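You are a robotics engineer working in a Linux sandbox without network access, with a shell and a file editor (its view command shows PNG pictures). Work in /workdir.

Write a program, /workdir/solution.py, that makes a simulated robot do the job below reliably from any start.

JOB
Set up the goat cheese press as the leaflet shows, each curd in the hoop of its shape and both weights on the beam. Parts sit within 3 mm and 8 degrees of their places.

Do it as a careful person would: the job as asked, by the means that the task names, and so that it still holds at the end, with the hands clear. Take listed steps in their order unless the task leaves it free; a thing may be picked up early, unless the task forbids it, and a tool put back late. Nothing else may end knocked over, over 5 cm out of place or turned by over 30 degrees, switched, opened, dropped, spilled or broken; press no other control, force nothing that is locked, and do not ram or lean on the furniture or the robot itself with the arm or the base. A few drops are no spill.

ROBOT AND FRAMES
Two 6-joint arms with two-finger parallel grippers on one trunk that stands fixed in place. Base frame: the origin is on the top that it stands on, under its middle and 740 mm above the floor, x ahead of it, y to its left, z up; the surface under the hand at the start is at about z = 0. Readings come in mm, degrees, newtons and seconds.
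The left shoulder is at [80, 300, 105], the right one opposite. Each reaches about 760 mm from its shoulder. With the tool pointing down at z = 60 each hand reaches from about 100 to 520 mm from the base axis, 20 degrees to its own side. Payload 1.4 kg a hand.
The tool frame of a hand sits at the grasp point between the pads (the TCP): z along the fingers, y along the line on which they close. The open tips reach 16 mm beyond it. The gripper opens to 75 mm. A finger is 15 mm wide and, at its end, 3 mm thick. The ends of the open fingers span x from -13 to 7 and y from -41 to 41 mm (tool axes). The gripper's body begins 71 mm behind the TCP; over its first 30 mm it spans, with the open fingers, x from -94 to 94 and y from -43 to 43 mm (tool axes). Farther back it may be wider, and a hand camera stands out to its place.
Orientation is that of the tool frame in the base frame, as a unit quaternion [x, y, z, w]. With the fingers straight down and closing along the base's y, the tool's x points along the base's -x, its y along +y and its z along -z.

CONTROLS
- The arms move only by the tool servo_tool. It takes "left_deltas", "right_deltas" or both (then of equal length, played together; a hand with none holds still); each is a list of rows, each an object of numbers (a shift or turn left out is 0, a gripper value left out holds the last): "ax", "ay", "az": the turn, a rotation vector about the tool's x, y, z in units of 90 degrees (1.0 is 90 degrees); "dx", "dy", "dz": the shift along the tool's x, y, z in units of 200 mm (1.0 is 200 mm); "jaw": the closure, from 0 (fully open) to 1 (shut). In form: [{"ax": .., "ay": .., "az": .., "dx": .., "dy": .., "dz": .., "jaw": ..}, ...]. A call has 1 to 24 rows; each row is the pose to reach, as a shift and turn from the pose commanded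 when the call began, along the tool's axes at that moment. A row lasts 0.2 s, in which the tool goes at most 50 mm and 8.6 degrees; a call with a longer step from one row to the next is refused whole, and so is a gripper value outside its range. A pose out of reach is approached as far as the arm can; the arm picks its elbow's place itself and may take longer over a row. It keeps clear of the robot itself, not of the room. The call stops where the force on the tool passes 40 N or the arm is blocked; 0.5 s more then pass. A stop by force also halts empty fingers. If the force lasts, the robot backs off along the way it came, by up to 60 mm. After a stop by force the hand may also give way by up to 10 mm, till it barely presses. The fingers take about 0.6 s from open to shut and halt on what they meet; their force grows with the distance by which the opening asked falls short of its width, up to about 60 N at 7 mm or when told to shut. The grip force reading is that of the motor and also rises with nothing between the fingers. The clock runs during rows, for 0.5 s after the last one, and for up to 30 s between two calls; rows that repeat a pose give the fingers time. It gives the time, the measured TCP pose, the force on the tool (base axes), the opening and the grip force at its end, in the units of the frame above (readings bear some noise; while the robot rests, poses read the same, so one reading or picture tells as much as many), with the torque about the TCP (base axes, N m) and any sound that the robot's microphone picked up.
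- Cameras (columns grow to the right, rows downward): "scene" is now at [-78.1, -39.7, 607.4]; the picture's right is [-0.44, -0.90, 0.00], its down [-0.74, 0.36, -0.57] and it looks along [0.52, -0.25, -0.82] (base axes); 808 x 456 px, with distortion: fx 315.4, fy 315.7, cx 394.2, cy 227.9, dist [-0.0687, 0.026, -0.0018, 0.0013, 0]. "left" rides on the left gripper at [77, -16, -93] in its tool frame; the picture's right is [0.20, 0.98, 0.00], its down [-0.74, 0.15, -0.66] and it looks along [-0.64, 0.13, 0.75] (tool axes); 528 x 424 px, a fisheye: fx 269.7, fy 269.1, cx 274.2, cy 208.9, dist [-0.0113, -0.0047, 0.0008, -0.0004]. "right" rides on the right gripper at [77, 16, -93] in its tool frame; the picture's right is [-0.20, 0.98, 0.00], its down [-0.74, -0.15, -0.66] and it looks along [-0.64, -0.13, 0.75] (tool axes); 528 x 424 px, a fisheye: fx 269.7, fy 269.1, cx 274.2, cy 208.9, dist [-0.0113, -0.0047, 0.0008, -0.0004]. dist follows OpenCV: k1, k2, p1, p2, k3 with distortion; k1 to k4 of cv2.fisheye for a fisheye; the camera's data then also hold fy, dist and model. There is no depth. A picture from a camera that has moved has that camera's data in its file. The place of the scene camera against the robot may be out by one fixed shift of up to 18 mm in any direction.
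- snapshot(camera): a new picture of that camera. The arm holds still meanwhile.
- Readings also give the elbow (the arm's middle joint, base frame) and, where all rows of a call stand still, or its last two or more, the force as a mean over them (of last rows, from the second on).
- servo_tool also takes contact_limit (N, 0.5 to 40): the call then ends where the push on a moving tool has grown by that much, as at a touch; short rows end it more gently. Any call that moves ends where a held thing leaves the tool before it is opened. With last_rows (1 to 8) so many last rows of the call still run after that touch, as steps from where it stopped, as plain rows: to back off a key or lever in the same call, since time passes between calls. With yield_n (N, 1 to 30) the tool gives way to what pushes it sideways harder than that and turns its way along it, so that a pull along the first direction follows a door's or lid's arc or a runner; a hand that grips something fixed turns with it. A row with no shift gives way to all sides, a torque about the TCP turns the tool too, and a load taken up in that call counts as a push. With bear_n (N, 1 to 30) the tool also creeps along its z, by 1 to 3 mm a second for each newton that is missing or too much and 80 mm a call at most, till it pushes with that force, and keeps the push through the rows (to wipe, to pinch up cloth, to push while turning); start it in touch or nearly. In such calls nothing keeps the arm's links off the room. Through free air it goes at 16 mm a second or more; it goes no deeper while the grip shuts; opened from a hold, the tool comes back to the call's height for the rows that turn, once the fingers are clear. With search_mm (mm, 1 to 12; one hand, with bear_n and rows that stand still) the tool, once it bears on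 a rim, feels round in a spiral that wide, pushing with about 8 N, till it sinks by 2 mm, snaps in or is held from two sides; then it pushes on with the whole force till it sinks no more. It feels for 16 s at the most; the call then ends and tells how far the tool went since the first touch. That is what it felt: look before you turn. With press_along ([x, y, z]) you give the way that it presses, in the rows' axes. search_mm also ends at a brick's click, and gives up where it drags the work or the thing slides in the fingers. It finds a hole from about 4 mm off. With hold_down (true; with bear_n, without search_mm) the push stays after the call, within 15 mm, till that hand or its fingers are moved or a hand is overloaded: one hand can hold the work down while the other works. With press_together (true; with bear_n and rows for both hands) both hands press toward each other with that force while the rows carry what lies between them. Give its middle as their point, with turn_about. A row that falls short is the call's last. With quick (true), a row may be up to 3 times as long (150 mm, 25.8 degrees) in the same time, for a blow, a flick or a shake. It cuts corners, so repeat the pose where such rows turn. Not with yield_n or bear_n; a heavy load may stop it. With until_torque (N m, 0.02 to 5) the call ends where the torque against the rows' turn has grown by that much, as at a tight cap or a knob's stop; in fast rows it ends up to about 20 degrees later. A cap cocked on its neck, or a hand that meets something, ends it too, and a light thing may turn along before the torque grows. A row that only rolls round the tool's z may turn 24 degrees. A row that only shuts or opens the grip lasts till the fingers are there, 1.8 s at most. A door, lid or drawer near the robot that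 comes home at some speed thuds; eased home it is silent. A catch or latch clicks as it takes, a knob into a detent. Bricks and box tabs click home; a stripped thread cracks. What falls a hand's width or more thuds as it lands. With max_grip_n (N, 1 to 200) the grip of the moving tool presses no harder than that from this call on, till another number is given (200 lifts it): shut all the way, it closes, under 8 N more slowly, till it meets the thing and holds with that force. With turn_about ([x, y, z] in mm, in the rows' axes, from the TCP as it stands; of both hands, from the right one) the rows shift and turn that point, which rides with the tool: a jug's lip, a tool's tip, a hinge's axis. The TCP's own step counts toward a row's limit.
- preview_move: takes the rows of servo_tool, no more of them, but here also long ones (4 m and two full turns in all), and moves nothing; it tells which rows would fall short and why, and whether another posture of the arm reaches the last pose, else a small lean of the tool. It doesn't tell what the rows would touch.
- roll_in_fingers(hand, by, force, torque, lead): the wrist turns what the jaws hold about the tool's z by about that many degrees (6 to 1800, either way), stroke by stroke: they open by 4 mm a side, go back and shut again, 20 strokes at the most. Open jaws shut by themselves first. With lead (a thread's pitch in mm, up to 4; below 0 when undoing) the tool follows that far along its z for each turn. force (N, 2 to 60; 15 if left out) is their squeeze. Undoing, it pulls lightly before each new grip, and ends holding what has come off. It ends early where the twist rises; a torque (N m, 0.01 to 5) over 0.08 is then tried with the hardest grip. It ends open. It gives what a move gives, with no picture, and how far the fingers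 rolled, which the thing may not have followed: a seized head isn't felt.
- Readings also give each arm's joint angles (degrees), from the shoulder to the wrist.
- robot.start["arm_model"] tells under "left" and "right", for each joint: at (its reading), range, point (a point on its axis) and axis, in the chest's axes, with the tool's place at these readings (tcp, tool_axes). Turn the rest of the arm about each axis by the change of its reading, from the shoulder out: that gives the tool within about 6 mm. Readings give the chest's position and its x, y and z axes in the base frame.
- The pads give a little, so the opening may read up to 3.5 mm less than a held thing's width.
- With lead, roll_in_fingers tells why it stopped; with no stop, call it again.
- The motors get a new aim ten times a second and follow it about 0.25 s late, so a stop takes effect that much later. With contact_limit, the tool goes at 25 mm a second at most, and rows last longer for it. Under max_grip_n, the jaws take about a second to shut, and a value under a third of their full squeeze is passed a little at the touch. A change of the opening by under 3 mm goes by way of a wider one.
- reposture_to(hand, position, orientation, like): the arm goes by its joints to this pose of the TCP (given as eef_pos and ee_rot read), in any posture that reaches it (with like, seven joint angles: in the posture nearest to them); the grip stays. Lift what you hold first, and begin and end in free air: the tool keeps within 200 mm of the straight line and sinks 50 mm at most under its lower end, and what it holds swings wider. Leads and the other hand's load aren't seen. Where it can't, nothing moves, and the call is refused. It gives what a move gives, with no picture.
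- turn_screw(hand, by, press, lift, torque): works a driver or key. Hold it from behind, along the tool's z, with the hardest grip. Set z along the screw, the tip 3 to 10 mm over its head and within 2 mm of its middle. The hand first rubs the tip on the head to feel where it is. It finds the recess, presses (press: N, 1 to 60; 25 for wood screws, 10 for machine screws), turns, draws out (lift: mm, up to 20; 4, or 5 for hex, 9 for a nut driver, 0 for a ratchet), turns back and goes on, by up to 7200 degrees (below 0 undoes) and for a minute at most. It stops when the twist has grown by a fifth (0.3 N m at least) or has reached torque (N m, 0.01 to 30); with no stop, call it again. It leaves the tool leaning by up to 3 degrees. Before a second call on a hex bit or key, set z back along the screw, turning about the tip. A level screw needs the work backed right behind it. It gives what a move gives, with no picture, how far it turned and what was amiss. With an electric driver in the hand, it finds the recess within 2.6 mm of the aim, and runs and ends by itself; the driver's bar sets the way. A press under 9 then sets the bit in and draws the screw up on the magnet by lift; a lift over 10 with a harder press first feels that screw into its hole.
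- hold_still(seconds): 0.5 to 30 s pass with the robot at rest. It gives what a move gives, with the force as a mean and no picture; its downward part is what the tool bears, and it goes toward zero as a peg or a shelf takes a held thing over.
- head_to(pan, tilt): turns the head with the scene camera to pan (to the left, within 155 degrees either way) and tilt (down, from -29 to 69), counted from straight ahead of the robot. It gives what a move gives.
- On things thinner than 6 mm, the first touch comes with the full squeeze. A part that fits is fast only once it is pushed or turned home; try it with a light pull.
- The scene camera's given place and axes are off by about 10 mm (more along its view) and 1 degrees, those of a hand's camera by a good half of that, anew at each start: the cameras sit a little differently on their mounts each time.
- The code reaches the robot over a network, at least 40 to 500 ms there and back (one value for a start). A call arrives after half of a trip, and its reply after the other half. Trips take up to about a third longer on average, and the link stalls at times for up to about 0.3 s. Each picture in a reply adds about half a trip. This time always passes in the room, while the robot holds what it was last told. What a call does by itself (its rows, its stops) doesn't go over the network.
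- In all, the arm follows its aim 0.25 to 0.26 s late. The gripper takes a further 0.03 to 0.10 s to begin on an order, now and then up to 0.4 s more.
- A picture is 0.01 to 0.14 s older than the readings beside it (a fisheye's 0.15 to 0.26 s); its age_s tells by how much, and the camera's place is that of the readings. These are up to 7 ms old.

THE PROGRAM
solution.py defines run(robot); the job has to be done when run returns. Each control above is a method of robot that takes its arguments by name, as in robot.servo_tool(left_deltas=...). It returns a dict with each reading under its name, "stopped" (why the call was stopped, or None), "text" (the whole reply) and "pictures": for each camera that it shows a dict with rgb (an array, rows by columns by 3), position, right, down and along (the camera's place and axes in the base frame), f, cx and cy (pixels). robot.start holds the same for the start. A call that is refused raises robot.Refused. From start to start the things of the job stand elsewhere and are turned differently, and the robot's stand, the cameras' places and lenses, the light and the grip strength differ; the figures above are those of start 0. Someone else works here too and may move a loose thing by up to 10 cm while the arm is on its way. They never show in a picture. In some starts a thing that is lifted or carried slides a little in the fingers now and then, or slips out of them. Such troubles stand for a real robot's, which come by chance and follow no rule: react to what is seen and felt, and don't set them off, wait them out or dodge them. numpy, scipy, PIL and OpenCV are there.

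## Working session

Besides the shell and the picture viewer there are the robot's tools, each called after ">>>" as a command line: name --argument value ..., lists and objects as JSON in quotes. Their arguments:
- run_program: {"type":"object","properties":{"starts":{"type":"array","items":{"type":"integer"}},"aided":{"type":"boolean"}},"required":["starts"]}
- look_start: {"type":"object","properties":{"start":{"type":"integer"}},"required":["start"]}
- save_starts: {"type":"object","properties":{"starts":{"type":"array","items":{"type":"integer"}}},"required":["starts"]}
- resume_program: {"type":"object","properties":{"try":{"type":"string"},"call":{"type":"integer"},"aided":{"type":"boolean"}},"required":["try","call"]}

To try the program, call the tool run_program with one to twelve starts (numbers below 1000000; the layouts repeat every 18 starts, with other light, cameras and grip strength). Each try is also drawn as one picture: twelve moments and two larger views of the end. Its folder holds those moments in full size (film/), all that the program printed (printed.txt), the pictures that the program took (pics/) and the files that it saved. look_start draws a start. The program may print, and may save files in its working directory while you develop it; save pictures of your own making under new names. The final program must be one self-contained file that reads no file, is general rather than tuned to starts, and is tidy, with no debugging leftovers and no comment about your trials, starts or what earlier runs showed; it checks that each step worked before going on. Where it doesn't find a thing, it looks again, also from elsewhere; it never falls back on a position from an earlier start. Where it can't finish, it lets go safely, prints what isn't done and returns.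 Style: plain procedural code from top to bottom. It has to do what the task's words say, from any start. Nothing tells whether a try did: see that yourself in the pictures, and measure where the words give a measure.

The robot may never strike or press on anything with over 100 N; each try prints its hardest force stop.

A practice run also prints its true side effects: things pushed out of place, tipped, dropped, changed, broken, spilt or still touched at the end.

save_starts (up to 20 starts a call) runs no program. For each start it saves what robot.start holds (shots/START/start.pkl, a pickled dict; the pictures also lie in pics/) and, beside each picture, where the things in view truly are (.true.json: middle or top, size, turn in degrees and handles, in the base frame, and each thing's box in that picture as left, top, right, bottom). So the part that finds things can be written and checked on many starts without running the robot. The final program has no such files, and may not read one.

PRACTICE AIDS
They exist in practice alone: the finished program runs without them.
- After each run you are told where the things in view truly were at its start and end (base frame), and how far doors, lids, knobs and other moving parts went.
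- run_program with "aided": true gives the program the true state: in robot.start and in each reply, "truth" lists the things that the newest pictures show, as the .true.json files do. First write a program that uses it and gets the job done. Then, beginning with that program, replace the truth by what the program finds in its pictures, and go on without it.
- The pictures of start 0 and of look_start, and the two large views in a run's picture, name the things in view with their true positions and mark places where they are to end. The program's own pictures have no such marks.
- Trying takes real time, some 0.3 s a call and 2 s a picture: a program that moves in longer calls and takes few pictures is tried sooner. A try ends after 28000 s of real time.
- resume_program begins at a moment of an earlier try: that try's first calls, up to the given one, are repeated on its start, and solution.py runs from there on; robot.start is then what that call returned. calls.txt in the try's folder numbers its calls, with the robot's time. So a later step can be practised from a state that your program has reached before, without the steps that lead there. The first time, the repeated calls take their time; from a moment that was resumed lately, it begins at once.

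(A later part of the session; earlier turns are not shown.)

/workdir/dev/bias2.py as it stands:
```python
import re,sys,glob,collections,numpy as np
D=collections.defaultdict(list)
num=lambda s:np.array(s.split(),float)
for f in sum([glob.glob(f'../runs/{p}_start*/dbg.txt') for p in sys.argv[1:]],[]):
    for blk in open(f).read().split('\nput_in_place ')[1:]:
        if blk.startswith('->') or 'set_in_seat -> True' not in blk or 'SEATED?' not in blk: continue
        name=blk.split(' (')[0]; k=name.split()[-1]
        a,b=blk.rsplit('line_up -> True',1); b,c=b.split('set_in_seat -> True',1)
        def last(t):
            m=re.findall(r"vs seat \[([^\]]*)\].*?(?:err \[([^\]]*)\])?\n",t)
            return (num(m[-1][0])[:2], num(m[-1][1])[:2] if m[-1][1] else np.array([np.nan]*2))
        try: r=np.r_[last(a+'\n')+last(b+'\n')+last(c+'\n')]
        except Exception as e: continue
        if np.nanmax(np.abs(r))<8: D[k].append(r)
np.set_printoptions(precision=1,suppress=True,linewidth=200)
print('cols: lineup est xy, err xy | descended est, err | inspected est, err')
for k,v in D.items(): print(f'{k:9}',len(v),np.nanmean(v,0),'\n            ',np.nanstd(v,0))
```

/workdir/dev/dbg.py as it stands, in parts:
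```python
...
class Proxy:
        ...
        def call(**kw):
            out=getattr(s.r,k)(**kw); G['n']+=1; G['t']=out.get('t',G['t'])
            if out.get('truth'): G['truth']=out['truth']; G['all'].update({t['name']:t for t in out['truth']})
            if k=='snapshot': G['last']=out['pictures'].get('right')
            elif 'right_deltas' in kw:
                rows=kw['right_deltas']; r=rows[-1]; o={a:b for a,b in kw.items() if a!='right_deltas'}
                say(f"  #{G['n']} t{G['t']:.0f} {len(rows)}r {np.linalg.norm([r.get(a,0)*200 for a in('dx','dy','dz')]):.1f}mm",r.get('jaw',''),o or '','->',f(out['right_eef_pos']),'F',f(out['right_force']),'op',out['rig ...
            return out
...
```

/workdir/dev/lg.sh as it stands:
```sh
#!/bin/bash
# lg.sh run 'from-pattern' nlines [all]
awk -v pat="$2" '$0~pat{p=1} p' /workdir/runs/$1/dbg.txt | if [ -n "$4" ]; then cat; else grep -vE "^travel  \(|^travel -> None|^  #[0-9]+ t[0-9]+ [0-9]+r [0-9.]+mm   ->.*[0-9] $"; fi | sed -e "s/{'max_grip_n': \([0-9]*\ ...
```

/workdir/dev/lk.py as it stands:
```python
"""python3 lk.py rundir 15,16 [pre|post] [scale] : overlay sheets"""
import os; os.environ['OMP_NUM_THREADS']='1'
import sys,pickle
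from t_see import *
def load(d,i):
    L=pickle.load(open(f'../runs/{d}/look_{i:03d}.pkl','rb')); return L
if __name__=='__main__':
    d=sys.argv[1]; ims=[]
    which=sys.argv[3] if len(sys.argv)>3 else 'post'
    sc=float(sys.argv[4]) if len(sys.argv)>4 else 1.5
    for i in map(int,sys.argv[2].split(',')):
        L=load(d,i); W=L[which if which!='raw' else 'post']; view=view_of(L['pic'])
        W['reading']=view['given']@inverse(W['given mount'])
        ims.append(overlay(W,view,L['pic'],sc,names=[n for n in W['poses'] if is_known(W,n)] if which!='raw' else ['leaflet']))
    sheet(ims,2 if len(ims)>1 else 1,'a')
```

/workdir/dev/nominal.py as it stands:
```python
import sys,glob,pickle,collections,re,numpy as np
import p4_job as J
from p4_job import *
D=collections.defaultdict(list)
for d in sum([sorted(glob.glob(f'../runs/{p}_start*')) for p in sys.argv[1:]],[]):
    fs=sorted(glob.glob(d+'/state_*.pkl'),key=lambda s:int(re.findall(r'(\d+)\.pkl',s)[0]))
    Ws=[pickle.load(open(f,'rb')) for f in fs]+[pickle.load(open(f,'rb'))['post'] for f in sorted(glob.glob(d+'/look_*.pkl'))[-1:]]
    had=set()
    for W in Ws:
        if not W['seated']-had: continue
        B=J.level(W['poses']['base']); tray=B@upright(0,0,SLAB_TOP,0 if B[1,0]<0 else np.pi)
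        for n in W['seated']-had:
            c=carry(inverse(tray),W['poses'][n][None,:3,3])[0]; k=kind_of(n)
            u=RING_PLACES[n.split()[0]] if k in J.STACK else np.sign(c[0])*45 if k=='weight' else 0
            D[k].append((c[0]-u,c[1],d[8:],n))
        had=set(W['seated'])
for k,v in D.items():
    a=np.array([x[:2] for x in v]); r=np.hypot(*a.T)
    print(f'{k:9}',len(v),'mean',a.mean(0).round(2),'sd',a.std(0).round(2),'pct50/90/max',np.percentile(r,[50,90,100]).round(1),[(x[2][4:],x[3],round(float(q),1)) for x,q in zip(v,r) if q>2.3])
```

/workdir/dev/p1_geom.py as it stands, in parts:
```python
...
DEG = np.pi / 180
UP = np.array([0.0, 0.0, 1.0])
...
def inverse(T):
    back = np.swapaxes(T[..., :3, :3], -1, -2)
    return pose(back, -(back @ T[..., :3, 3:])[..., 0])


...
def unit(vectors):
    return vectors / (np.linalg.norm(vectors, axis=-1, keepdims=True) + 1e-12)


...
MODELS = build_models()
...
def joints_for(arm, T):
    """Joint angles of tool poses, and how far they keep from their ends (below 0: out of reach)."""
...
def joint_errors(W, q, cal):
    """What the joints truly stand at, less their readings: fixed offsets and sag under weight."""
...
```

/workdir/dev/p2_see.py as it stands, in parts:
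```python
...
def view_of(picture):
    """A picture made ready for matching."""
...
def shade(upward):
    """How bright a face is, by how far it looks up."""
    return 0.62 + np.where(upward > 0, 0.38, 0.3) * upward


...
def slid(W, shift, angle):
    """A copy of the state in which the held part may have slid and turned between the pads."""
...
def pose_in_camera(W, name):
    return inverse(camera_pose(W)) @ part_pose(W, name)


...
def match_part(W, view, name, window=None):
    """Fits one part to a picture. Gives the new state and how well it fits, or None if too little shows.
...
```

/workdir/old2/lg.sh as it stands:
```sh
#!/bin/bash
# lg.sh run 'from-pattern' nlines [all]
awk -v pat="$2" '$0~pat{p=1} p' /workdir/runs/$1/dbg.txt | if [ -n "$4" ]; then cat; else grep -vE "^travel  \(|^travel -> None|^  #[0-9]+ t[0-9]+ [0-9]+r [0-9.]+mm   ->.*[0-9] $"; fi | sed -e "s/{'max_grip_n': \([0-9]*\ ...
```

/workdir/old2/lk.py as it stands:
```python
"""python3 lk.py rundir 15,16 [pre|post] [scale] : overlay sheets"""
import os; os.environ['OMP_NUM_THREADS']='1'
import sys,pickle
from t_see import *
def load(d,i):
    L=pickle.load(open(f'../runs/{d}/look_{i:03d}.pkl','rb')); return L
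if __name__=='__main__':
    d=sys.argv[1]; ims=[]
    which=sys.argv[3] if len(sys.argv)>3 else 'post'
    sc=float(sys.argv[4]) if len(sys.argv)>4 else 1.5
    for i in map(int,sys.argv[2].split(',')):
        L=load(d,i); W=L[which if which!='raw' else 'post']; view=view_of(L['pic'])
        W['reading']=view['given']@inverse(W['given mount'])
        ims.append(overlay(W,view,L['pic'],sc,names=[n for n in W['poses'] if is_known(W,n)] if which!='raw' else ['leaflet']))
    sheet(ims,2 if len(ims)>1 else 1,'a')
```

```bash
cd /workdir/dev; export OMP_NUM_THREADS=1; python3 - <<'E'
from lk import *
from p4_job import *
import re,glob
np.set_printoptions(precision=1,suppress=True,linewidth=200)
first=True
for f in sorted(glob.glob('../runs/022_start*/dbg.txt')):
    t=open(f).read(); d=f.split('/')[2]
    for m in re.finditer(r"fell short\n L(\d+) ",t):
        W=load(d,int(m[1]))['post']; q,room=joints_for(W['arm'],W['reading'])
        if first: print(W['arm']['ranges'].T/DEG); first=False
        print(d,m[1],q/DEG,round(room/DEG,1),'err',joint_errors(W,q,W['cal'])/DEG)
E
bash lg.sh 022_start100 'set_in_seat second weight' 50 | cut -c1-150
```

```text
[[-148.  -88.    2.  -88.    2. -118.]
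 [ 173.  118.  155.   88.  178.  118.]]
022_start100 149 [-5.3 -9.9 87.4 87.6 91.4 -1.8] 0.4 err [ 0.8  0.6  0.6  3.4 -1.4  3.4]
022_start104 139 [11.6  1.5 87.1 87.5 90.2 -1.3] 0.5 err [-4.6  0.1  0.3 -2.5 -1.1 -1. ]
022_start104 148 [-12.6   0.5  86.9  87.7  91.8  10.7] 0.3 err [-4.6  0.1  0.3 -2.5 -1.  -1. ]
022_start105 135 [ -5.9  -9.  101.3  87.9  90.4  70.2] 0.1 err [ 0.1  0.6  0.2 -0.4 -0.9 -0.2]
022_start105 143 [14.6 -6.6 93.1 87.6 90.4  6. ] 0.4 err [ 0.1  0.6  0.2 -0.4 -1.  -0.2]
022_start105 152 [ -2.4  -3.7  90.5  87.8  89.  -18.3] 0.2 err [ 0.1  0.6  0.2 -0.4 -1.1 -0.2]
022_start106 139 [15.   7.  80.4 87.7 89.1  2.5] 0.3 err [ 0.2  0.3 -0.1 -0.3  0.9  1.2]
022_start106 149 [  0.8   2.   83.6  87.6  86.7 -21.4] 0.4 err [ 0.2  0.3 -0.1 -0.3  0.9  1.2]
022_start107 122 [-15.2 -26.1 112.   87.5  92.8  63. ] 0.5 err [ 1.5 -0.4 -0.2  1.3  0.8  2.9]
022_start107 132 [  8.9 -22.  104.3  87.6  93.2  22.9] 0.4 err [ 1.5 -0.4 -0.2  1.3  0.7  2.9]
022_start107 142 [-22.8 -14.   98.3  87.6  90.1   6.2] 0.4 err [ 1.5 -0.4 -0.2  1.3  0.7  2.9]
022_start109 134 [ 16.7  -8.  101.1  87.8  89.2 -74.7] 0.2 err [-0.1  0.1  0.3 -4.2  1.6 -2.5]
022_start109 144 [15.1 -3.4 91.4 87.6 88.7  6.3] 0.4 err [-0.2  0.2  0.2 -4.2  1.7 -2.5]
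022_start109 154 [ -2.4  -4.7  91.1  87.8  85.4 -15.4] 0.2 err [-0.2  0.1  0.1 -4.   1.7 -2.5]
022_start110 130 [ 13.2   4.7  82.4  87.7  86.4 -18.2] 0.3 err [-0.7 -0.   0.6 -1.5  0.6 -0.5]
022_start110 145 [-10.6   4.3  81.7  87.8  90.3   9. ] 0.2 err [-0.7 -0.   0.6 -1.5  0.6 -0.5]
022_start111 205 [-3.6 -3.3 96.6 88.  87.9 85. ] 0.0 err [ 1.4  0.4  0.1 -1.7  1.4  3.4]
022_start111 220 [ 17.3   3.6  82.6  87.6  87.4 -13.3] 0.4 err [ 1.4  0.5  0.1 -1.7  1.3  3.4]
022_start111 230 [ -1.3   0.4  85.2  87.6  86.2 -20.4] 0.4 err [ 1.3  0.5  0.1 -1.7  1.3  3.4]
set_in_seat second weight (call 496, real 1955s)
line_up second weight (call 499, real 1993s)
 L138 bea94/7 sh78/7 oh75/5 boa100/1 bas86/1 fw89/6 tra86/1 sw+65/3 lea100/2 sf95/0 of73/0 rh90/0 rf86/0   tool [230.0 -301.6 174.7]
    sw vs seat [-1.6 3.7 24.9] [2.0 0.0] inhand [9.5 0.2 21.7] [-0.0 0.2 0.0] | truth z [150.0, 183.0] tilt 2 err [0.6 0.3 1.3 -1.4]
 L139 bea93/3 sh79/2 boa100/2 fw92/3 oh76/3 bas94/1 sw+65/15 tra90/1 lea100/1 sf95/1 of!64/0   tool [232.5 -304.1 176.9]
    sw vs seat [-3.0 1.1 26.4] [2.8 0.0] inhand [12.7 -0.2 20.0] [0.1 3.1 -0.2] | truth z [149.0, 184.0] tilt 3 err [-2.8 1.0 2.7 -1.4]
 L140 bea96/3 sh72/2 fw92/3 boa100/1 bas85/0 oh79/1 lea100/1 tra93/1 sw84/2 sf92/1 of69/1   tool [234.9 -305.0 178.3]
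    sw vs seat [-0.0 0.0 28.0] [0.5 0.0] inhand [13.2 -0.4 19.6] [0.1 3.1 -0.2] | truth z [152.0, 184.0] tilt 1 err [-3.6 1.0 2.4 -1.4]
line_up -> True
  #511 t1071 6r 24.5mm  cl -> [247.7 -312.2 165.4] F [-0.1 1.0 -3.2] op 54.7 56.0 
line_up second weight (call 511, real 2038s)
 L141 sh70/2 oh72/1 bea94/2 boa100/1 bas90/1 fw88/4 tra84/1 rh79/1 sw80/3 of84/0 sf89/0 lea100/1 rf86/0   tool [233.0 -304.4 152.9]
    sw vs seat [-3.2 0.7 2.5] [0.9 0.0] inhand [13.7 -0.5 19.1] [-0.3 3.1 -0.3] | truth z [127.0, 159.0] tilt 1 err [-4.4 1.6 1.9 -1.4]
 L142 sh75/2 oh78/1 bea93/2 boa100/1 bas95/1 fw81/4 tra81/1 rh79/1 sw75/0 of84/0 sf88/0 lea100/1 rf76/2   tool [233.1 -304.5 152.5]
    sw vs seat [-3.1 0.5 2.2] [0.8 0.0] inhand [13.8 -0.5 19.0] [-0.2 3.1 -0.3] | truth z [126.0, 159.0] tilt 1 err [-4.4 1.5 2.6 -1.4]
 L143 sh75/2 oh74/2 bea96/2 boa100/0 bas87/1 fw85/5 tra84/1 rh82/0 sw82/0 of89/0 sf97/1 lea100/0 rf77/1   tool [233.1 -304.4 152.4]
    sw vs seat [-3.2 0.4 2.1] [0.8 0.0] inhand [13.9 -0.6 18.9] [-0.1 3.2 -0.4] | truth z [126.0, 158.0] tilt 1 err [-4.4 1.5 2.4 -1.4]
 L144 sh72/3 oh78/1 bea93/3 boa100/0 bas91/1 tra83/0 fw88/7 rh83/0 sw79/0 of89/1 sf95/1 lea100/0 rf81/2   tool [233.2 -304.7 152.5]
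    sw vs seat [-3.1 0.2 2.1] [0.7 0.0] inhand [13.9 -0.6 18.9] [-0.2 3.3 -0.4] | truth z [126.0, 158.0] tilt 1 err [-4.3 1.2 2.5 -1.4]
 L145 sh75/2 oh79/1 bea98/5 boa100/1 bas93/2 tra86/1 fw91/4 rh83/1 sw80/4 of84/0 sf89/0 lea100/1 rf73/2   tool [233.6 -304.5 152.3]
    sw vs seat [-2.6 0.3 2.0] [0.5 0.0] inhand [14.0 -0.6 18.9] [-0.2 3.6 -0.4] | truth z [126.0, 159.0] tilt 1 err [-4.9 1.3 2.4 -1.4]
 L146 sh78/5 oh83/0 bea94/15 boa100/4 bas89/3 fw89/6 tra79/0 sw+63/7 rh83/0 of86/1 sf87/1 lea90/0 rf90/2   tool [234.1 -304.7 152.4]
    sw vs seat [-4.1 0.7 1.6] [3.8 0.0] inhand [16.1 -0.7 17.7] [-0.9 7.7 -0.4] | truth z [126.0, 160.0] tilt 3 err [-6.6 2.3 2.0 -1.4]
line_up -> False
  #538 t1107 6r 2.5mm  cl -> [268.0 -314.7 171.4] F [-12.2 0.4 0.9] op 54.4 54.3 
 L147 sh+24/3 bea+19/9 oh+30/6 boa100/1 of+22/5 lea95/0 sw!11/3 sf+21/4 rh+38/6 bas+40/8 fw!45/12 tra+43/3   tool [247.1 -305.9 152.2]
    sw vs seat [9.0 -1.4 -1.4] [3.8 0.0] inhand [16.1 -0.7 17.7] [-0.9 7.7 -0.4] | truth z [129.0, 169.0] tilt 8 err [9.4 4.6 0.9 -8.2]
  #540 t1112 2r 0.0mm 0.165 g200 -> [300.6 -311.0 206.9] F [-0.6 0.3 -0.7] op 62.1 0.0 
set_in_seat -> True
inspect second weight (call 541, real 2210s)
 L148 bea+26/2 lea98/0 boa100/0 sw!20/2 sh71/3 fw99/19 tra76/5 bas+25/2 oh+67/1   tool [259.8 -312.8 229.9]
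    sw vs seat [11.5 -1.5 2.7] [0.0 0.0] | truth z [127.0, 158.0] tilt 0 err [12.6 -0.8 3.3 -2.2]
  #544 t1122 13r 38.0mm   -> [277.7 -324.6 234.4] F [0.5 0.2 1.2] op 62.1 0.0  REACH: row 3 (row 3: joint 4 at its end (1 is at the shoulder); short b
  #545 t1123 13r 35.6mm   -> [278.9 -325.7 233.3] F [-1.6 -0.3 -1.7] op 62.1 0.1  REACH: row 2 (row 2: joint 4 at its end (1 is at the shoulder); shor
travel -> fell short
 L149 bea92/2 boa100/0 fw99/1 sw+37/14 lea99/2 sh78/6 tra79/4 bas90/1   tool [263.8 -315.2 230.9]
    sw vs seat [1.9 -0.1 -0.4] [3.8 0.0] | truth z [127.0, 158.0] tilt 0 err [4.0 -0.1 0.1 -2.2]
SEATED? second weight est False [1.9 -0.4 3.8 0.0] true True [1.0 1.6 0.0 0.0 0.0]
inspect -> False
 L150 bea96/0 boa100/0 fw99/0 sw88/0 lea99/1 sh76/3 tra84/2 bas90/0   tool [263.9 -315.1 230.9]
put_in_place -> not right in its seat
put_in_place second weight (call 547, real 2226s)
pick_up second weight (call 547, real 2226s)
  #548 t1127 2r 0.0mm 0.057 g200 -> [278.5 -325.2 233.2] F [0.1 -0.5 0.8] op 70.2 0.0 
 L151 bas86/5 tra68/12 bea97/6 boa100/1 sw96/19 fw99/0 oh69/14 rh81/21 sh68/9 lea96/3   tool [232.2 -310.8 185.5]
close_on second weight (call 550, real 2232s)
  #552 t1134 5r 33.4mm  cl -> [253.5 -317.0 158.7] F [1.6 0.0 2.1] op 70.2 0.1 
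 L152 bas89/0 tra+65/4 bea96/3 oh+66/7 rh+62/8 sw94/11 fw96/1 sh74/13 boa100/1 lea90/1   tool [238.4 -307.6 155.1]
  #556 t1140 2r 0.0mm 1.0 g200 -> [255.6 -316.2 154.7] F [0.1 0.9 0.3] op 54.8 56.7 
close_on -> True
```

```bash
cd /workdir/dev; export OMP_NUM_THREADS=1; bash lg.sh 022_start100 'put_in_place second weight' 16 | cut -c1-150; python3 lk.py 022_start100 137,138,139,140 post 1.5
```

```text
put_in_place second weight (call 483, real 1923s)
pick_up second weight (call 483, real 1923s)
  #484 t1014 2r 0.0mm 0.057 g200 -> [266.8 -218.4 231.6] F [0.0 -0.5 0.6] op 70.8 0.0 
 L135 sw95/7 lea100/1   tool [469.1 74.2 62.2]
close_on second weight (call 486, real 1933s)
  #488 t1024 6r 42.9mm  cl -> [506.8 95.8 40.5] F [-2.2 -2.3 0.4] op 70.8 0.1 
 L136 sw73/8 lea100/2   tool [487.7 93.1 23.6]
  #494 t1032 2r 0.0mm 1.0 g200 -> [509.6 97.0 39.5] F [0.1 -0.7 -0.2] op 54.6 56.5 
close_on -> True
 L137 sw80/1   tool [473.8 79.6 22.9]
    sw vs seat [240.1 389.2 -127.0] [1.4 0.0] inhand [9.4 0.1 21.6]  | truth z [0.0, 34.0] tilt 3 err [-8.3 2.5 -1.6 -1.4]
pick_up -> True
set_in_seat second weight (call 496, real 1955s)
line_up second weight (call 499, real 1993s)
 L138 bea94/7 sh78/7 oh75/5 boa100/1 bas86/1 fw89/6 tra86/1 sw+65/3 lea100/2 sf95/0 of73/0 rh90/0 rf86/0   tool [230.0 -301.6 174.7]
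    sw vs seat [-1.6 3.7 24.9] [2.0 0.0] inhand [9.5 0.2 21.7] [-0.0 0.2 0.0] | truth z [150.0, 183.0] tilt 2 err [0.6 0.3 1.3 -1.4]
```

View /workdir/v/a.png

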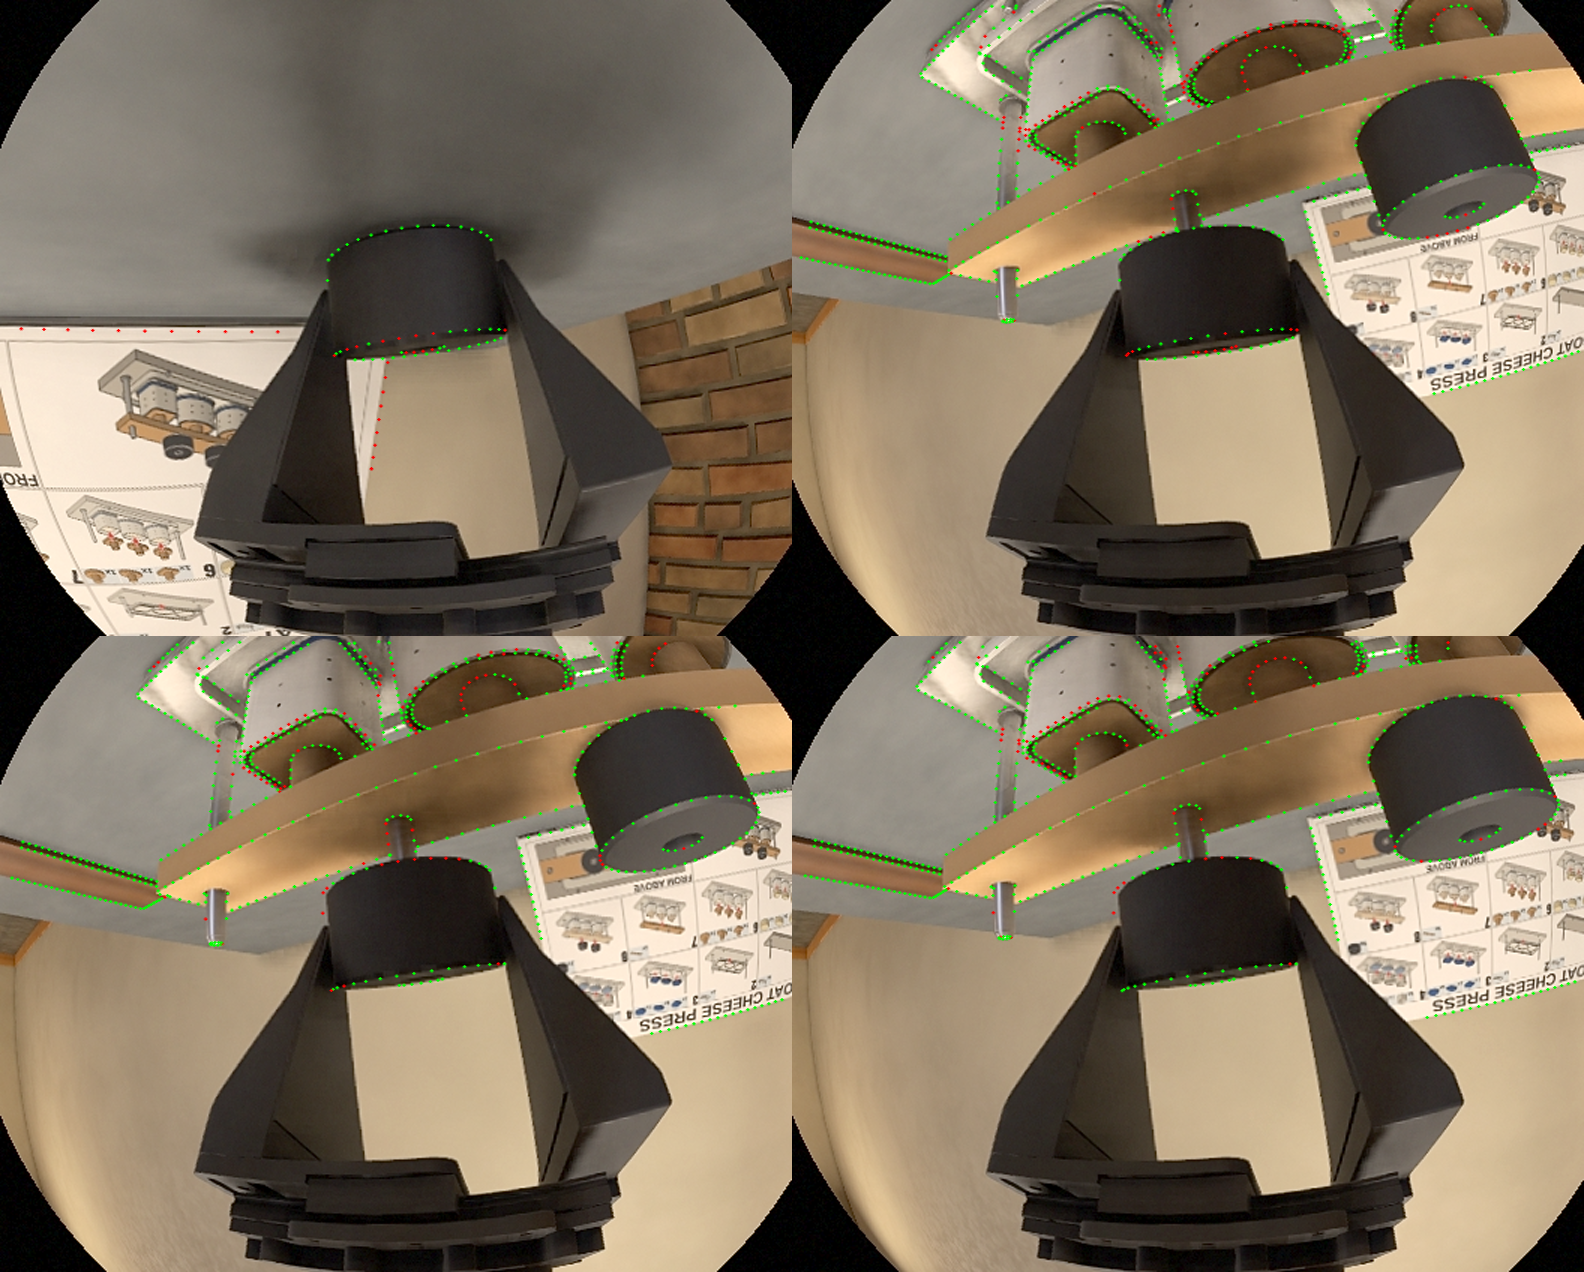

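```bash
cd /workdir/dev; export OMP_NUM_THREADS=1; cat > t_graze.py <<'E'
from lk import *
import p4_job as J,p2_see as S,glob,re,multiprocessing as mp
from p4_job import *
_me=S.model_edges
def variant(th):
    def model_edges(model, eye):
        points, tangents, below, above, colour = np.split(model['rings'], 5, axis=1)
        facing = [(unit(eye - points) * normals).sum(1, keepdims=True) for normals in (below, above)]
        sides = [np.where(f > 0, shade(normals[:, 2:]) * colour, np.nan) for f, normals in zip(facing, (below, above))]
        graze=(np.minimum(*facing)[:,0]>0)&(unit(eye-points)[:,2]<th)
        rows = [np.hstack([points, tangents] + sides)[(np.maximum(*facing)[:, 0] > 0.06)&~graze]]
        for places, normals, heights, colour in model['walls']:
            f = ((eye[:2] - places) * normals).sum(1); g = np.roll(f, -1)
            for i in np.flatnonzero((f > 0) != (g > 0)):
                at = places[i] + (places[(i + 1) % len(f)] - places[i]) * f[i] / (f[i] - g[i])
                rest = np.r_[0, 0, 1 if f[i] > 0 else -1, [np.nan] * 3, shade(0) * np.array(colour)]
                rows.append([np.r_[at, z, rest] for z in heights])
        return np.split(np.vstack(rows), 4, axis=1)
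    return model_edges
def job(d):
    txt=open(f'../runs/{d}/dbg.txt').read(); out=[]
    for m in re.finditer(r"line_up (\w+ \w+) [^\n]*\n L(\d+) ",txt):
        L=load(d,int(m[2])); W=L['pre']; n=m[1]; v=view_of(L['pic'])
        if W['held']!=n: continue
        eye=inverse(pose_in_camera(W,n))[:3,3]; el=unit(eye-UP*MODELS[n]['height'])[2]
        if el>0.45: continue
        r=[]
        for th in (-1,.2,.3):
            S.model_edges=variant(th); a=match_part(W,v,n); b=match_part(slid(W,5,7),v,n)
            r+=[a['support'],b['support'],np.linalg.norm(b['state']['poses'][n][:3,3]-W['poses'][n][:3,3])] if a and b else [np.nan]*3
        out.append((el,d,n,m[2],np.array(r)))
    return out
if __name__=='__main__':
    runs=[p.split('/')[-1] for b in ('017','018','021','022') for p in sorted(glob.glob(f'../runs/{b}_start*'))]
    with mp.Pool(3) as p: Rs=sorted(sum(p.map(job,runs,1),[]),key=lambda r:r[0])
    np.set_printoptions(precision=2,suppress=True,linewidth=200)
    print(len(Rs))
    for r in Rs[:45]: print(round(r[0],2),*r[1:])
E
time python3 t_graze.py
```

```text
196
0.01 018_start61 oval curd 82 [0.89 0.89 0.43 0.89 0.89 0.26  nan  nan  nan]
0.02 021_start97 oval curd 78 [0.64 0.62 0.79 0.57 0.57 0.26 0.82 0.83 0.29]
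0.06 022_start100 second weight 141 [0.8  0.81 1.91 0.85 0.61 3.87 0.85 0.61 3.87]
0.07 022_start109 oval curd 93 [0.77 0.76 0.14 0.7  0.74 1.09 0.67 0.74 1.08]
0.07 018_start55 oval curd 78 [0.81 0.81 0.19 0.71 0.74 1.66 0.68 0.71 1.83]
0.07 017_start43 oval curd 84 [0.84 0.84 0.25 0.73 0.68 1.3  0.65 0.66 1.34]
0.07 022_start110 oval curd 88 [0.76 0.77 0.43 0.83 0.84 0.14 0.95 0.95 0.39]
0.07 021_start92 oval curd 79 [0.66 0.66 0.66 0.8  0.79 0.42 0.93 0.9  0.6 ]
0.07 018_start56 oval curd 82 [0.8  0.8  0.5  0.8  0.51 4.26 0.97 0.52 4.3 ]
0.1 022_start104 second weight 146 [0.83 0.83 0.75 0.94 0.94 1.55 0.94 0.94 1.55]
0.1 018_start58 oval curd 76 [0.9  0.91 0.6  0.93 0.9  1.1  0.93 0.9  1.1 ]
0.1 022_start104 second weight 143 [0.68 0.68 1.34 1.   1.   1.24 1.   1.   1.24]
0.11 022_start100 second weight 138 [0.65 0.8  0.13 1.   1.   0.26 1.   1.   0.26]
0.13 021_start94 oval curd 88 [0.81 0.81 0.58 0.86 0.86 0.26 0.86 0.86 0.26]
0.13 021_start91 oval curd 84 [0.76 0.76 0.55 0.68 0.47 4.65 0.68 0.47 4.65]
0.17 022_start101 oval curd 93 [0.86 0.86 0.63 0.87 0.87 0.51 0.88 0.88 0.91]
0.18 018_start53 round plate 33 [1.   1.   3.51 1.   1.   3.51 1.   1.   3.51]
0.2 018_start58 square follower 87 [0.81 0.75 0.37 0.74 0.75 0.37 0.75 0.75 0.15]
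0.2 018_start54 oval curd 78 [0.78 0.78 0.99 0.78 0.82 1.03 0.86 0.85 0.67]
0.2 022_start107 second weight 139 [0.8  0.79 0.67 0.8  0.76 0.71 0.94 0.94 0.1 ]
0.21 021_start96 oval curd 77 [0.87 0.87 0.14 0.87 0.87 0.15 0.9  0.23 8.37]
0.21 022_start107 second weight 136 [0.86 0.84 0.23 0.84 0.84 0.21 1.   1.   0.15]
0.21 017_start32 second weight 125 [0.88 0.88 0.37 0.86 0.86 0.43 1.   1.   0.32]
0.21 017_start46 first weight 116 [0.76 0.76 0.23 0.77 0.77 0.23 1.   1.   0.24]
0.21 021_start98 first weight 133 [0.76 0.76 0.32 0.74 0.74 0.21 0.94 0.94 0.09]
0.21 017_start51 second weight 137 [0.73 0.83 0.17 0.8  1.   0.29 1.   1.   0.32]
0.22 021_start98 first weight 130 [0.83 0.83 0.26 0.81 0.81 0.24 1.   1.   0.15]
0.23 021_start88 oval curd 106 [0.74 0.72 0.39 0.74 0.72 0.39 0.75 0.78 0.53]
0.24 017_start50 second weight 143 [0.85 0.85 0.52 0.85 0.85 0.52 0.98 0.98 0.64]
0.24 022_start106 oval curd 89 [0.71 0.7  0.91 0.71 0.7  0.91 0.68 0.66 0.9 ]
0.25 017_start32 oval curd 79 [0.68 0.68 0.24 0.68 0.68 0.24 0.7  0.71 0.2 ]
0.25 022_start103 oval curd 91 [0.81 0.81 0.11 0.81 0.81 0.11 0.8  0.8  0.11]
0.25 017_start44 oval curd 107 [0.74 0.76 0.38 0.74 0.76 0.38 0.71 0.68 0.36]
0.25 017_start49 oval curd 78 [0.51 0.53 0.52 0.51 0.53 0.52 0.51 0.51 0.86]
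0.25 018_start60 oval curd 79 [0.68 0.71 0.64 0.68 0.71 0.64 0.68 0.68 0.58]
0.25 018_start62 second weight 132 [0.85 0.85 0.12 0.85 0.85 0.12 0.9  0.89 0.2 ]
0.26 022_start104 oval curd 95 [0.71 0.69 0.77 0.71 0.69 0.77 0.69 0.68 0.74]
0.26 017_start47 oval curd 87 [0.77 0.52 3.4  0.77 0.52 3.4  0.8  0.4  5.44]
0.27 022_start107 first weight 129 [0.81 0.79 0.84 0.81 0.79 0.84 0.79 0.79 0.62]
0.27 022_start107 first weight 126 [0.85 0.85 0.11 0.85 0.85 0.11 0.9  0.9  0.17]
0.28 017_start42 oval curd 86 [0.52 0.54 1.39 0.52 0.54 1.39 0.53 0.52 1.3 ]
0.28 018_start58 round curd 68 [0.7  0.7  0.76 0.7  0.7  0.76 0.7  0.7  0.79]
0.28 021_start88 second weight 169 [0.78 0.78 0.31 0.78 0.78 0.31 0.77 0.77 0.19]
0.28 021_start99 first weight 126 [0.85 0.85 0.3  0.85 0.85 0.3  0.83 0.83 0.3 ]
0.29 017_start50 oval curd 83 [0.58 0.58 0.21 0.58 0.58 0.21 0.6  0.59 0.21]
real	0m37.106s
user	0m59.314s
sys	0m2.628s
```

```bash
cd /workdir/dev; export OMP_NUM_THREADS=1; python3 - <<'E'
import re,glob,collections
c=collections.defaultdict(collections.Counter)
for f in sorted(sum([glob.glob(f'../runs/{b}_start*/dbg.txt') for b in ('017','018','021','022')],[])):
    t=open(f).read()
    for m in re.finditer(r"line_up ([a-z ]+) \(call.*?line_up -> (\w+)",t,re.S):
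        n=len(re.findall(r"\n L\d+ ",m[0])); z=re.findall(r"vs seat \[([^\]]*)\]",m[0]); c[m[1].split()[-1]][n]+=1
        if n>=6 or m[2]=='False': print(f[8:-8],m[1],n,m[2],'REACH' in m[0],z[-3:],re.findall(r"F \[([^\]]*)\]",m[0])[-1:])
for k,v in c.items(): print(k,sorted(v.items()))
E
python3 nominal.py 022; python3 bias2.py 022; grep -n "weight" p1_geom.py; grep -n "'shade'\|shade=" p1_geom.py p2_see.py
```

```text
017_start42 round curd 3 False False ['-0.9 -4.2 50.3', '-0.8 0.3 44.1', '-0.6 0.1 44.0'] ['-1.5 -0.2 -0.8']
017_start42 oval curd 2 False False ['-1.7 -0.5 52.6', '-0.2 0.0 46.0'] ['0.6 -0.2 -2.0']
017_start44 tray 4 False False ['0.6 -1.3 10.8', '2.2 0.4 11.3', '-0.2 0.4 11.2'] ['0.5 -0.4 -2.3']
017_start44 tray 3 False False ['0.2 0.7 18.5', '0.8 -0.5 10.9', '0.1 -0.4 10.9'] ['2.4 0.2 -1.4']
017_start44 square curd 2 False False ['0.4 0.8 55.2', '0.6 -0.0 46.6'] ['1.0 -0.7 -0.3']
017_start45 oval curd 2 False False ['-2.6 -0.2 53.3', '0.2 0.1 46.2'] ['0.4 -0.1 -0.3']
017_start47 round curd 6 True False ['0.8 -1.0 46.3', '1.4 0.1 46.8', '0.6 -0.7 46.9'] ['-1.2 -0.5 -1.1']
017_start49 oval curd 2 False False ['-1.2 -1.3 52.4', '0.5 -0.1 45.6'] ['-0.1 -1.5 -1.4']
017_start50 oval curd 5 False False ['0.4 0.9 45.3', '1.2 -0.1 45.7', '-0.2 0.3 45.4'] ['0.7 -0.7 -0.9']
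017_start51 oval curd 2 False False ['2.7 1.4 53.0', '0.4 0.5 47.8'] ['-0.4 -0.1 -1.4']
018_start56 oval hoop 6 True False ['-0.5 1.1 11.3', '0.9 0.9 11.9', '0.4 1.8 10.8'] ['1.2 -0.4 0.3']
021_start93 oval plate 6 True False ['-0.9 -0.5 6.8', '-1.8 -0.7 7.1', '-0.7 -0.3 7.7'] ['2.1 -0.4 -0.1']
022_start100 second weight 6 False False ['-3.1 0.2 2.1', '-2.6 0.3 2.0', '-4.1 0.7 1.6'] ['-13.9 2.1 2.6']
022_start105 square hoop 4 False False ['0.0 -0.8 10.8', '0.2 -0.9 10.9', '0.1 -0.7 10.9'] ['-1.5 -0.7 -0.9']
022_start108 oval hoop 6 True False ['-0.5 -1.3 10.6', '-0.6 -1.0 10.5', '-0.9 -0.1 10.7'] ['0.9 -1.1 0.0']
022_start109 beam 6 True False ['0.0 1.2 44.0', '1.0 0.4 44.7', '-0.2 -0.2 44.6'] ['0.1 -0.2 -1.5']
022_start111 beam 6 True False ['-1.0 0.2 43.7', '-1.6 -0.0 43.3', '-0.8 -0.2 43.5'] ['2.0 -0.2 -2.0']
tray [(1, 5), (2, 26), (3, 19), (4, 11), (5, 2)]
plate [(1, 12), (2, 87), (3, 61), (4, 21), (5, 3), (6, 1)]
hoop [(1, 17), (2, 99), (3, 46), (4, 15), (5, 7), (6, 2)]
curd [(2, 75), (3, 58), (4, 12), (5, 5), (6, 1)]
follower [(2, 84), (3, 46), (4, 8), (5, 5)]
beam [(2, 22), (3, 15), (4, 10), (5, 2), (6, 2)]
weight [(1, 20), (2, 65), (3, 44), (4, 15), (5, 1), (6, 1)]
tray      12 mean [0.32 0.22] sd [0.6  0.62] pct50/90/max [0.8 1.4 1.6] []
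plate     36 mean [ 0.1 -0.2] sd [0.63 0.65] pct50/90/max [0.8 1.4 1.8] []
hoop      36 mean [ 0.08 -0.38] sd [0.63 0.62] pct50/90/max [0.7 1.5 1.9] []
curd      36 mean [ 0.   -0.35] sd [0.74 0.74] pct50/90/max [0.8 1.9 2.2] []
follower  33 mean [ 0.1  -0.13] sd [0.65 0.63] pct50/90/max [0.6 1.5 2. ] []
beam      11 mean [-0.05  0.08] sd [0.5  0.57] pct50/90/max [0.8 0.9 1. ] []
weight    22 mean [-0.09  0.27] sd [0.45 1.07] pct50/90/max [0.8 1.3 4. ] [('start109', 'second weight', 4.0)]
cols: lineup est xy, err xy | descended est, err | inspected est, err
tray      12 [ 0.7 -0.1  0.4 -0.1  0.7 -0.4  0.5 -0.3  0.2 -0.3  0.  -0.2] 
             [0.5 0.3 0.5 0.8 0.8 0.6 0.4 0.4 0.6 0.6 0.3 0.4]
plate     36 [ 0.   0.1  0.1 -0.6 -0.1 -0.2  0.2 -0.6 -0.2  0.1 -0.  -0.2] 
             [0.3 0.3 1.9 0.7 0.4 0.5 1.9 0.7 0.4 0.4 1.9 0.5]
hoop      36 [-0.  -0.  -0.1 -0.3 -0.2 -0.1 -0.  -0.3 -0.2 -0.1 -0.1 -0.2] 
             [0.3 0.3 1.8 0.5 0.5 0.6 1.9 0.8 0.5 0.6 1.9 0.6]
curd      36 [ 0.1 -0.  -0.  -0.1 -0.4 -0.1 -0.  -0.1 -0.2  0.  -0.  -0.1] 
             [0.4 0.3 1.7 0.6 0.6 0.7 1.7 0.5 0.6 0.6 1.8 0.6]
follower  33 [ 0.1 -0.1 -0.2  0.2  0.3 -0.1 -0.1  0.1  0.1 -0.1  0.1  0. ] 
             [0.3 0.4 1.9 0.5 0.7 0.4 2.  0.5 0.5 0.5 1.8 0.5]
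beam      11 [-0.2 -0.   0.2 -0.1 -0.   0.2 -0.  -0.   0.1  0.1 -0.1 -0.1] 
             [0.4 0.3 0.4 0.3 0.6 0.8 0.5 0.7 0.6 0.5 0.3 0.6]
weight    13 [ 0.1 -0.1  0.1  0.1  0.6 -0.  -0.1  0.1  0.2 -0.   0.1  0.1] 
             [0.3 0.2 1.7 0.5 0.6 0.3 1.7 0.5 0.6 0.3 1.7 0.4]
232:    models['first weight'] = models['second weight'] = finish(m, (circle(27.5), 0, 25), 'black')
384:    """What the joints truly stand at, less their readings: fixed offsets and sag under weight."""
388:    weights = [((shoulder + elbow) / 2, 1.2), ((elbow + joint) / 2, 1.0), (joint, 0.5),
395:        torque = sum((np.cross(c - at, -UP) * axis).sum(-1) * mass for c, mass in weights[first:]) * 9.81e-3
p1_geom.py:168:    model['top_face'], model['shade'] = top_face, shade
p2_see.py:115:    contrast, by_tint = (second - first) / (first + second) * 2, model['shade'] == 'blue'
p2_see.py:399:    if model['shade'] == 'rim':
```

```bash
cd /workdir/dev; bash lg.sh 022_start109 'line_up second weight' 40 | cut -c1-150; echo ....; bash lg.sh 022_start105 'pick_up square hoop' 26 | cut -c1-150; echo ....;  bash lg.sh 022_start102 'pick_up round plate' 18 | cut -c1-150
```

```text
line_up second weight (call 565, real 1938s)
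 L148 boa98/4 bea97/9 bas83/1 oh70/1 tra+67/3 sh79/1 fw95/3 rh82/0 sw91/0 lea!33/2 of94/3 sf91/2 rf91/0   tool [275.7 -322.7 176.4]
    sw vs seat [-11.8 -0.5 26.9] [1.4 0.0] inhand [5.6 -0.0 22.0] [-0.1 0.1 0.0] | truth z [152.0, 185.0] tilt 2 err [-0.3 0.0 0.4 1.3]
 L149 boa99/2 bea95/4 oh71/0 bas87/1 fw98/1 tra73/2 sh77/1 rh77/0 sw92/0 lea!32/2 of91/0 sf91/0 rf88/0   tool [284.2 -322.6 177.1]
    sw vs seat [-3.0 -0.8 27.7] [0.3 0.0] inhand [5.6 -0.0 22.0] [-0.0 0.0 0.0] | truth z [153.0, 185.0] tilt 1 err [-0.7 0.0 1.2 1.3]
 L150 boa99/3 bea92/3 oh80/0 fw95/1 bas86/0 tra77/1 sh79/1 rh76/0 sw91/0 lea!33/2 of94/0 sf100/0 rf87/0   tool [285.7 -322.6 177.0]
    sw vs seat [-1.6 -0.9 27.5] [0.2 0.0] inhand [5.6 -0.0 22.0] [-0.0 0.0 0.0] | truth z [153.0, 185.0] tilt 1 err [-0.2 0.0 1.0 1.3]
 L151 boa100/1 bea96/2 oh75/0 fw96/0 bas90/0 sh81/1 tra78/1 rh81/0 sw91/0 lea!34/2 of89/0 sf100/0 rf80/0   tool [286.7 -322.0 176.6]
    sw vs seat [-0.5 -0.3 27.1] [0.2 0.0] inhand [5.6 -0.0 22.0] [-0.0 0.0 0.0] | truth z [153.0, 185.0] tilt 1 err [-0.1 -0.4 0.6 1.3]
line_up -> True
  #584 t1063 6r 23.6mm  cl -> [279.6 -313.0 146.9] F [0.8 -1.5 -4.8] op 54.4 58.6 
line_up second weight (call 584, real 1980s)
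 L152 bea95/4 boa90/1 bas89/1 oh83/1 rh81/0 fw92/1 sh84/1 tra71/2 sw87/0 lea!18/2 of93/0 sf94/0 rf89/0   tool [287.7 -321.9 153.1]
    sw vs seat [0.4 -0.2 3.7] [0.3 0.0] inhand [5.6 -0.0 22.0] [-0.0 0.0 0.0] | truth z [129.0, 161.0] tilt 1 err [-0.2 -0.3 1.2 1.3]
line_up -> True
  #586 t1065 2r 4.8mm  cl -> [280.7 -312.9 143.1] F [0.0 0.1 1.8] op 54.4 59.3 
 L153 bea92/2 oh84/3 bas89/0 rh82/1 boa100/1 tra68/2 sh83/1 fw94/2 sw91/0 lea!14/1 sf97/0 of77/0 rf76/0   tool [288.9 -321.7 150.0]
    sw vs seat [1.8 -0.2 0.6] [0.7 0.0] inhand [5.6 -0.0 22.0] [-0.0 0.0 0.0] | truth z [126.0, 158.0] tilt 0 err [-1.0 -0.2 1.1 1.3]
  #588 t1067 2r 0.0mm 0.168 g200 -> [284.0 -313.2 143.5] F [-1.5 0.2 -0.3] op 62.4 0.1 
set_in_seat -> True
inspect second weight (call 589, real 1997s)
  #590 t1071 15r 60.3mm   -> [280.7 -307.0 199.8] F [-2.2 -0.5 -0.7] op 62.4 0.1  REACH: row 6 (row 6: joint 4 at its end (1 is at the shoulder); shor
  #591 t1072 12r 38.8mm   -> [280.8 -307.0 199.8] F [-0.9 -0.3 -0.9] op 62.4 0.1  REACH: row 1 (row 1: joint 4 at its end (1 is at the shoulder); shor
travel -> fell short
 L154 bea+95/49 bas70/10 tra88/1 boa+35/1 fw98/17 sw91/3 oh72/8 rh76/7 lea!49/10 sh+41/1   tool [292.9 -314.6 202.4]
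    sw vs seat [1.3 0.1 0.4] [0.1 0.0] | truth z [127.0, 158.0] tilt 0 err [0.9 0.4 0.5 1.3]
SEATED? second weight est True [1.3 0.4 0.1 0.0] true True [0.4 2.1 0.0 0.0 0.0]
inspect -> True
put_in_place -> None
SEATED? beam est True [2.6 -0.4 0.4 0.8] true True [0.1 1.0 0.0 0.0 0.0]
SEATED? first weight est True [0.2 0.9 0.4 0.0] true True [-0.0 1.9 0.0 0.0 0.0]
SEATED? second weight est True [1.3 0.4 0.1 0.0] true True [0.4 2.1 0.0 0.0 0.0]
....
pick_up square hoop (call 163, real 552s)
  #164 t274 2r 0.0mm 0.12 g200 -> [293.0 -306.9 100.9] F [-0.7 0.0 0.4] op 66.1 0.0 
 L47 sh91/1 bea93/1 oc98/0 of100/0 bas91/1 rc95/1 boa100/0 tra78/1   tool [365.4 -500.3 80.9]
close_on square hoop (call 166, real 560s)
  #167 t280 5r 33.5mm  cl -> [359.6 -502.7 47.7] F [-2.5 2.0 0.5] op 66.1 0.0 
 L48 sh82/1 of100/1 bea91/0 oc99/0 bas88/1 boa100/0 tra+65/1   tool [364.1 -500.3 46.8]
  #173 t288 2r 0.0mm 1.0 g20 -> [357.6 -500.7 46.2] F [-0.1 -0.5 0.3] op 51.6 17.2 
close_on -> True
 L49 sh77/1 bea95/1 of100/1 oc100/0 bas90/1 boa100/0 tra88/2 rc100/0   tool [363.9 -499.3 56.9]
    sh vs seat [71.4 -143.8 -20.8] [0.1 -15.4] inhand [-2.9 -0.1 44.7]  | truth z [12.0, 62.0] tilt 0 err [0.8 -0.4 0.8 -0.2]
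pick_up -> True
set_in_seat square hoop (call 175, real 579s)
line_up square hoop (call 178, real 612s)
 L50 tra82/15 bas89/17 sh!50/11 bea99/2 rp100/2 sp85/2 lea100/0   tool [289.4 -356.0 99.4]
    sh vs seat [-2.3 -1.4 21.6] [0.5 -0.1] inhand [-2.9 -0.1 44.7] [0.0 0.0 0.0] | truth z [46.0, 97.0] tilt 1 err [0.4 -1.1 8.2 0.1]
 L51 tra82/2 sh!52/11 bas96/8 bea99/3 rp100/2 op100/1   tool [291.2 -355.3 88.6]
    sh vs seat [0.0 -0.8 10.8] [0.1 -0.0] inhand [-2.9 -0.1 44.7] [0.0 0.0 0.0] | truth z [36.0, 86.0] tilt 1 err [0.4 -0.4 8.4 0.2]
 L52 tra75/4 bas94/5 sh!55/11 bea99/3 rp100/2 op100/0   tool [291.6 -355.5 88.6]
    sh vs seat [0.2 -0.9 10.9] [0.3 0.0] inhand [-2.9 -0.1 44.7] [0.0 0.0 0.0] | truth z [35.0, 87.0] tilt 1 err [0.7 -0.6 8.5 0.2]
 L53 tra77/2 bas95/4 sh!54/11 bea99/2 rp100/1 op100/1   tool [291.4 -355.3 88.6]
    sh vs seat [0.1 -0.7 10.9] [0.2 -0.4] inhand [-2.9 -0.1 44.7] [0.0 0.0 0.0] | truth z [36.0, 87.0] tilt 1 err [0.6 -0.4 8.5 -0.2]
line_up -> False
set_in_seat -> False
set_aside square hoop (call 191, real 645s)
 L54 tra87/10 sh+51/13 bas90/10 bea92/18 sp100/7   tool [186.6 -414.7 62.2]
    sh vs seat [-104.8 -58.2 -22.7] [0.9 14.8] inhand [-3.7 0.2 51.8] [-0.4 -0.6 0.3] | truth z [8.0, 59.0] tilt 1 err [0.3 -0.9 1.9 -0.1]
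....
pick_up round plate (call 82, real 413s)
  #83 t197 2r 0.0mm 0.154 g200 -> [294.7 -386.9 80.8] F [0.5 -0.6 1.4] op 63.5 0.1 
 L27 bas88/8 tra74/1 oh!66/1 rp100/1   tool [139.6 -60.2 61.9]
close_on round plate (call 86, real 429s)
  #87 t208 5r 31.8mm  cl -> [145.0 -40.9 31.0] F [0.0 -0.4 1.5] op 63.5 0.0 
 L28 bas75/3 rp98/2 tra+64/1 oh100/0   tool [140.7 -59.1 30.2]
  #92 t215 2r 0.0mm 0.288 g200 -> [144.5 -40.9 28.5] F [0.2 0.2 -0.5] op 53.3 0.1 
  #94 t217 2r 0.0mm 1.0 g30 -> [145.0 -41.2 25.5] F [0.0 0.5 0.2] op 48.0 29.8 
close_on -> True
 L29 bas79/3 tra73/5 rp96/1 oh91/0   tool [140.4 -58.5 36.9]
    rp vs seat [-112.2 147.6 -13.1] [0.7 0.0] inhand [0.6 -0.1 24.1]  | truth z [12.0, 27.0] tilt 0 err [-5.8 -1.8 1.2 -1.6]
pick_up -> True
set_in_seat round plate (call 96, real 450s)
set_in_seat -> False
set_aside round plate (call 96, real 450s)
 L30 bas83/4 tra69/3 rp96/0 oh77/1   tool [140.4 -57.8 40.8]
    rp vs seat [-112.2 148.2 -9.3] [0.7 0.0] inhand [0.6 -0.1 24.1] [0.4 -0.1 0.0] | truth z [15.0, 31.0] tilt 0 err [-5.0 -2.0 1.0 -1.6]
  #99 t224 5r 17.4mm  cl -> [145.2 -42.2 25.4] F [-2.0 -1.5 2.9] op 48.0 29.5 
```

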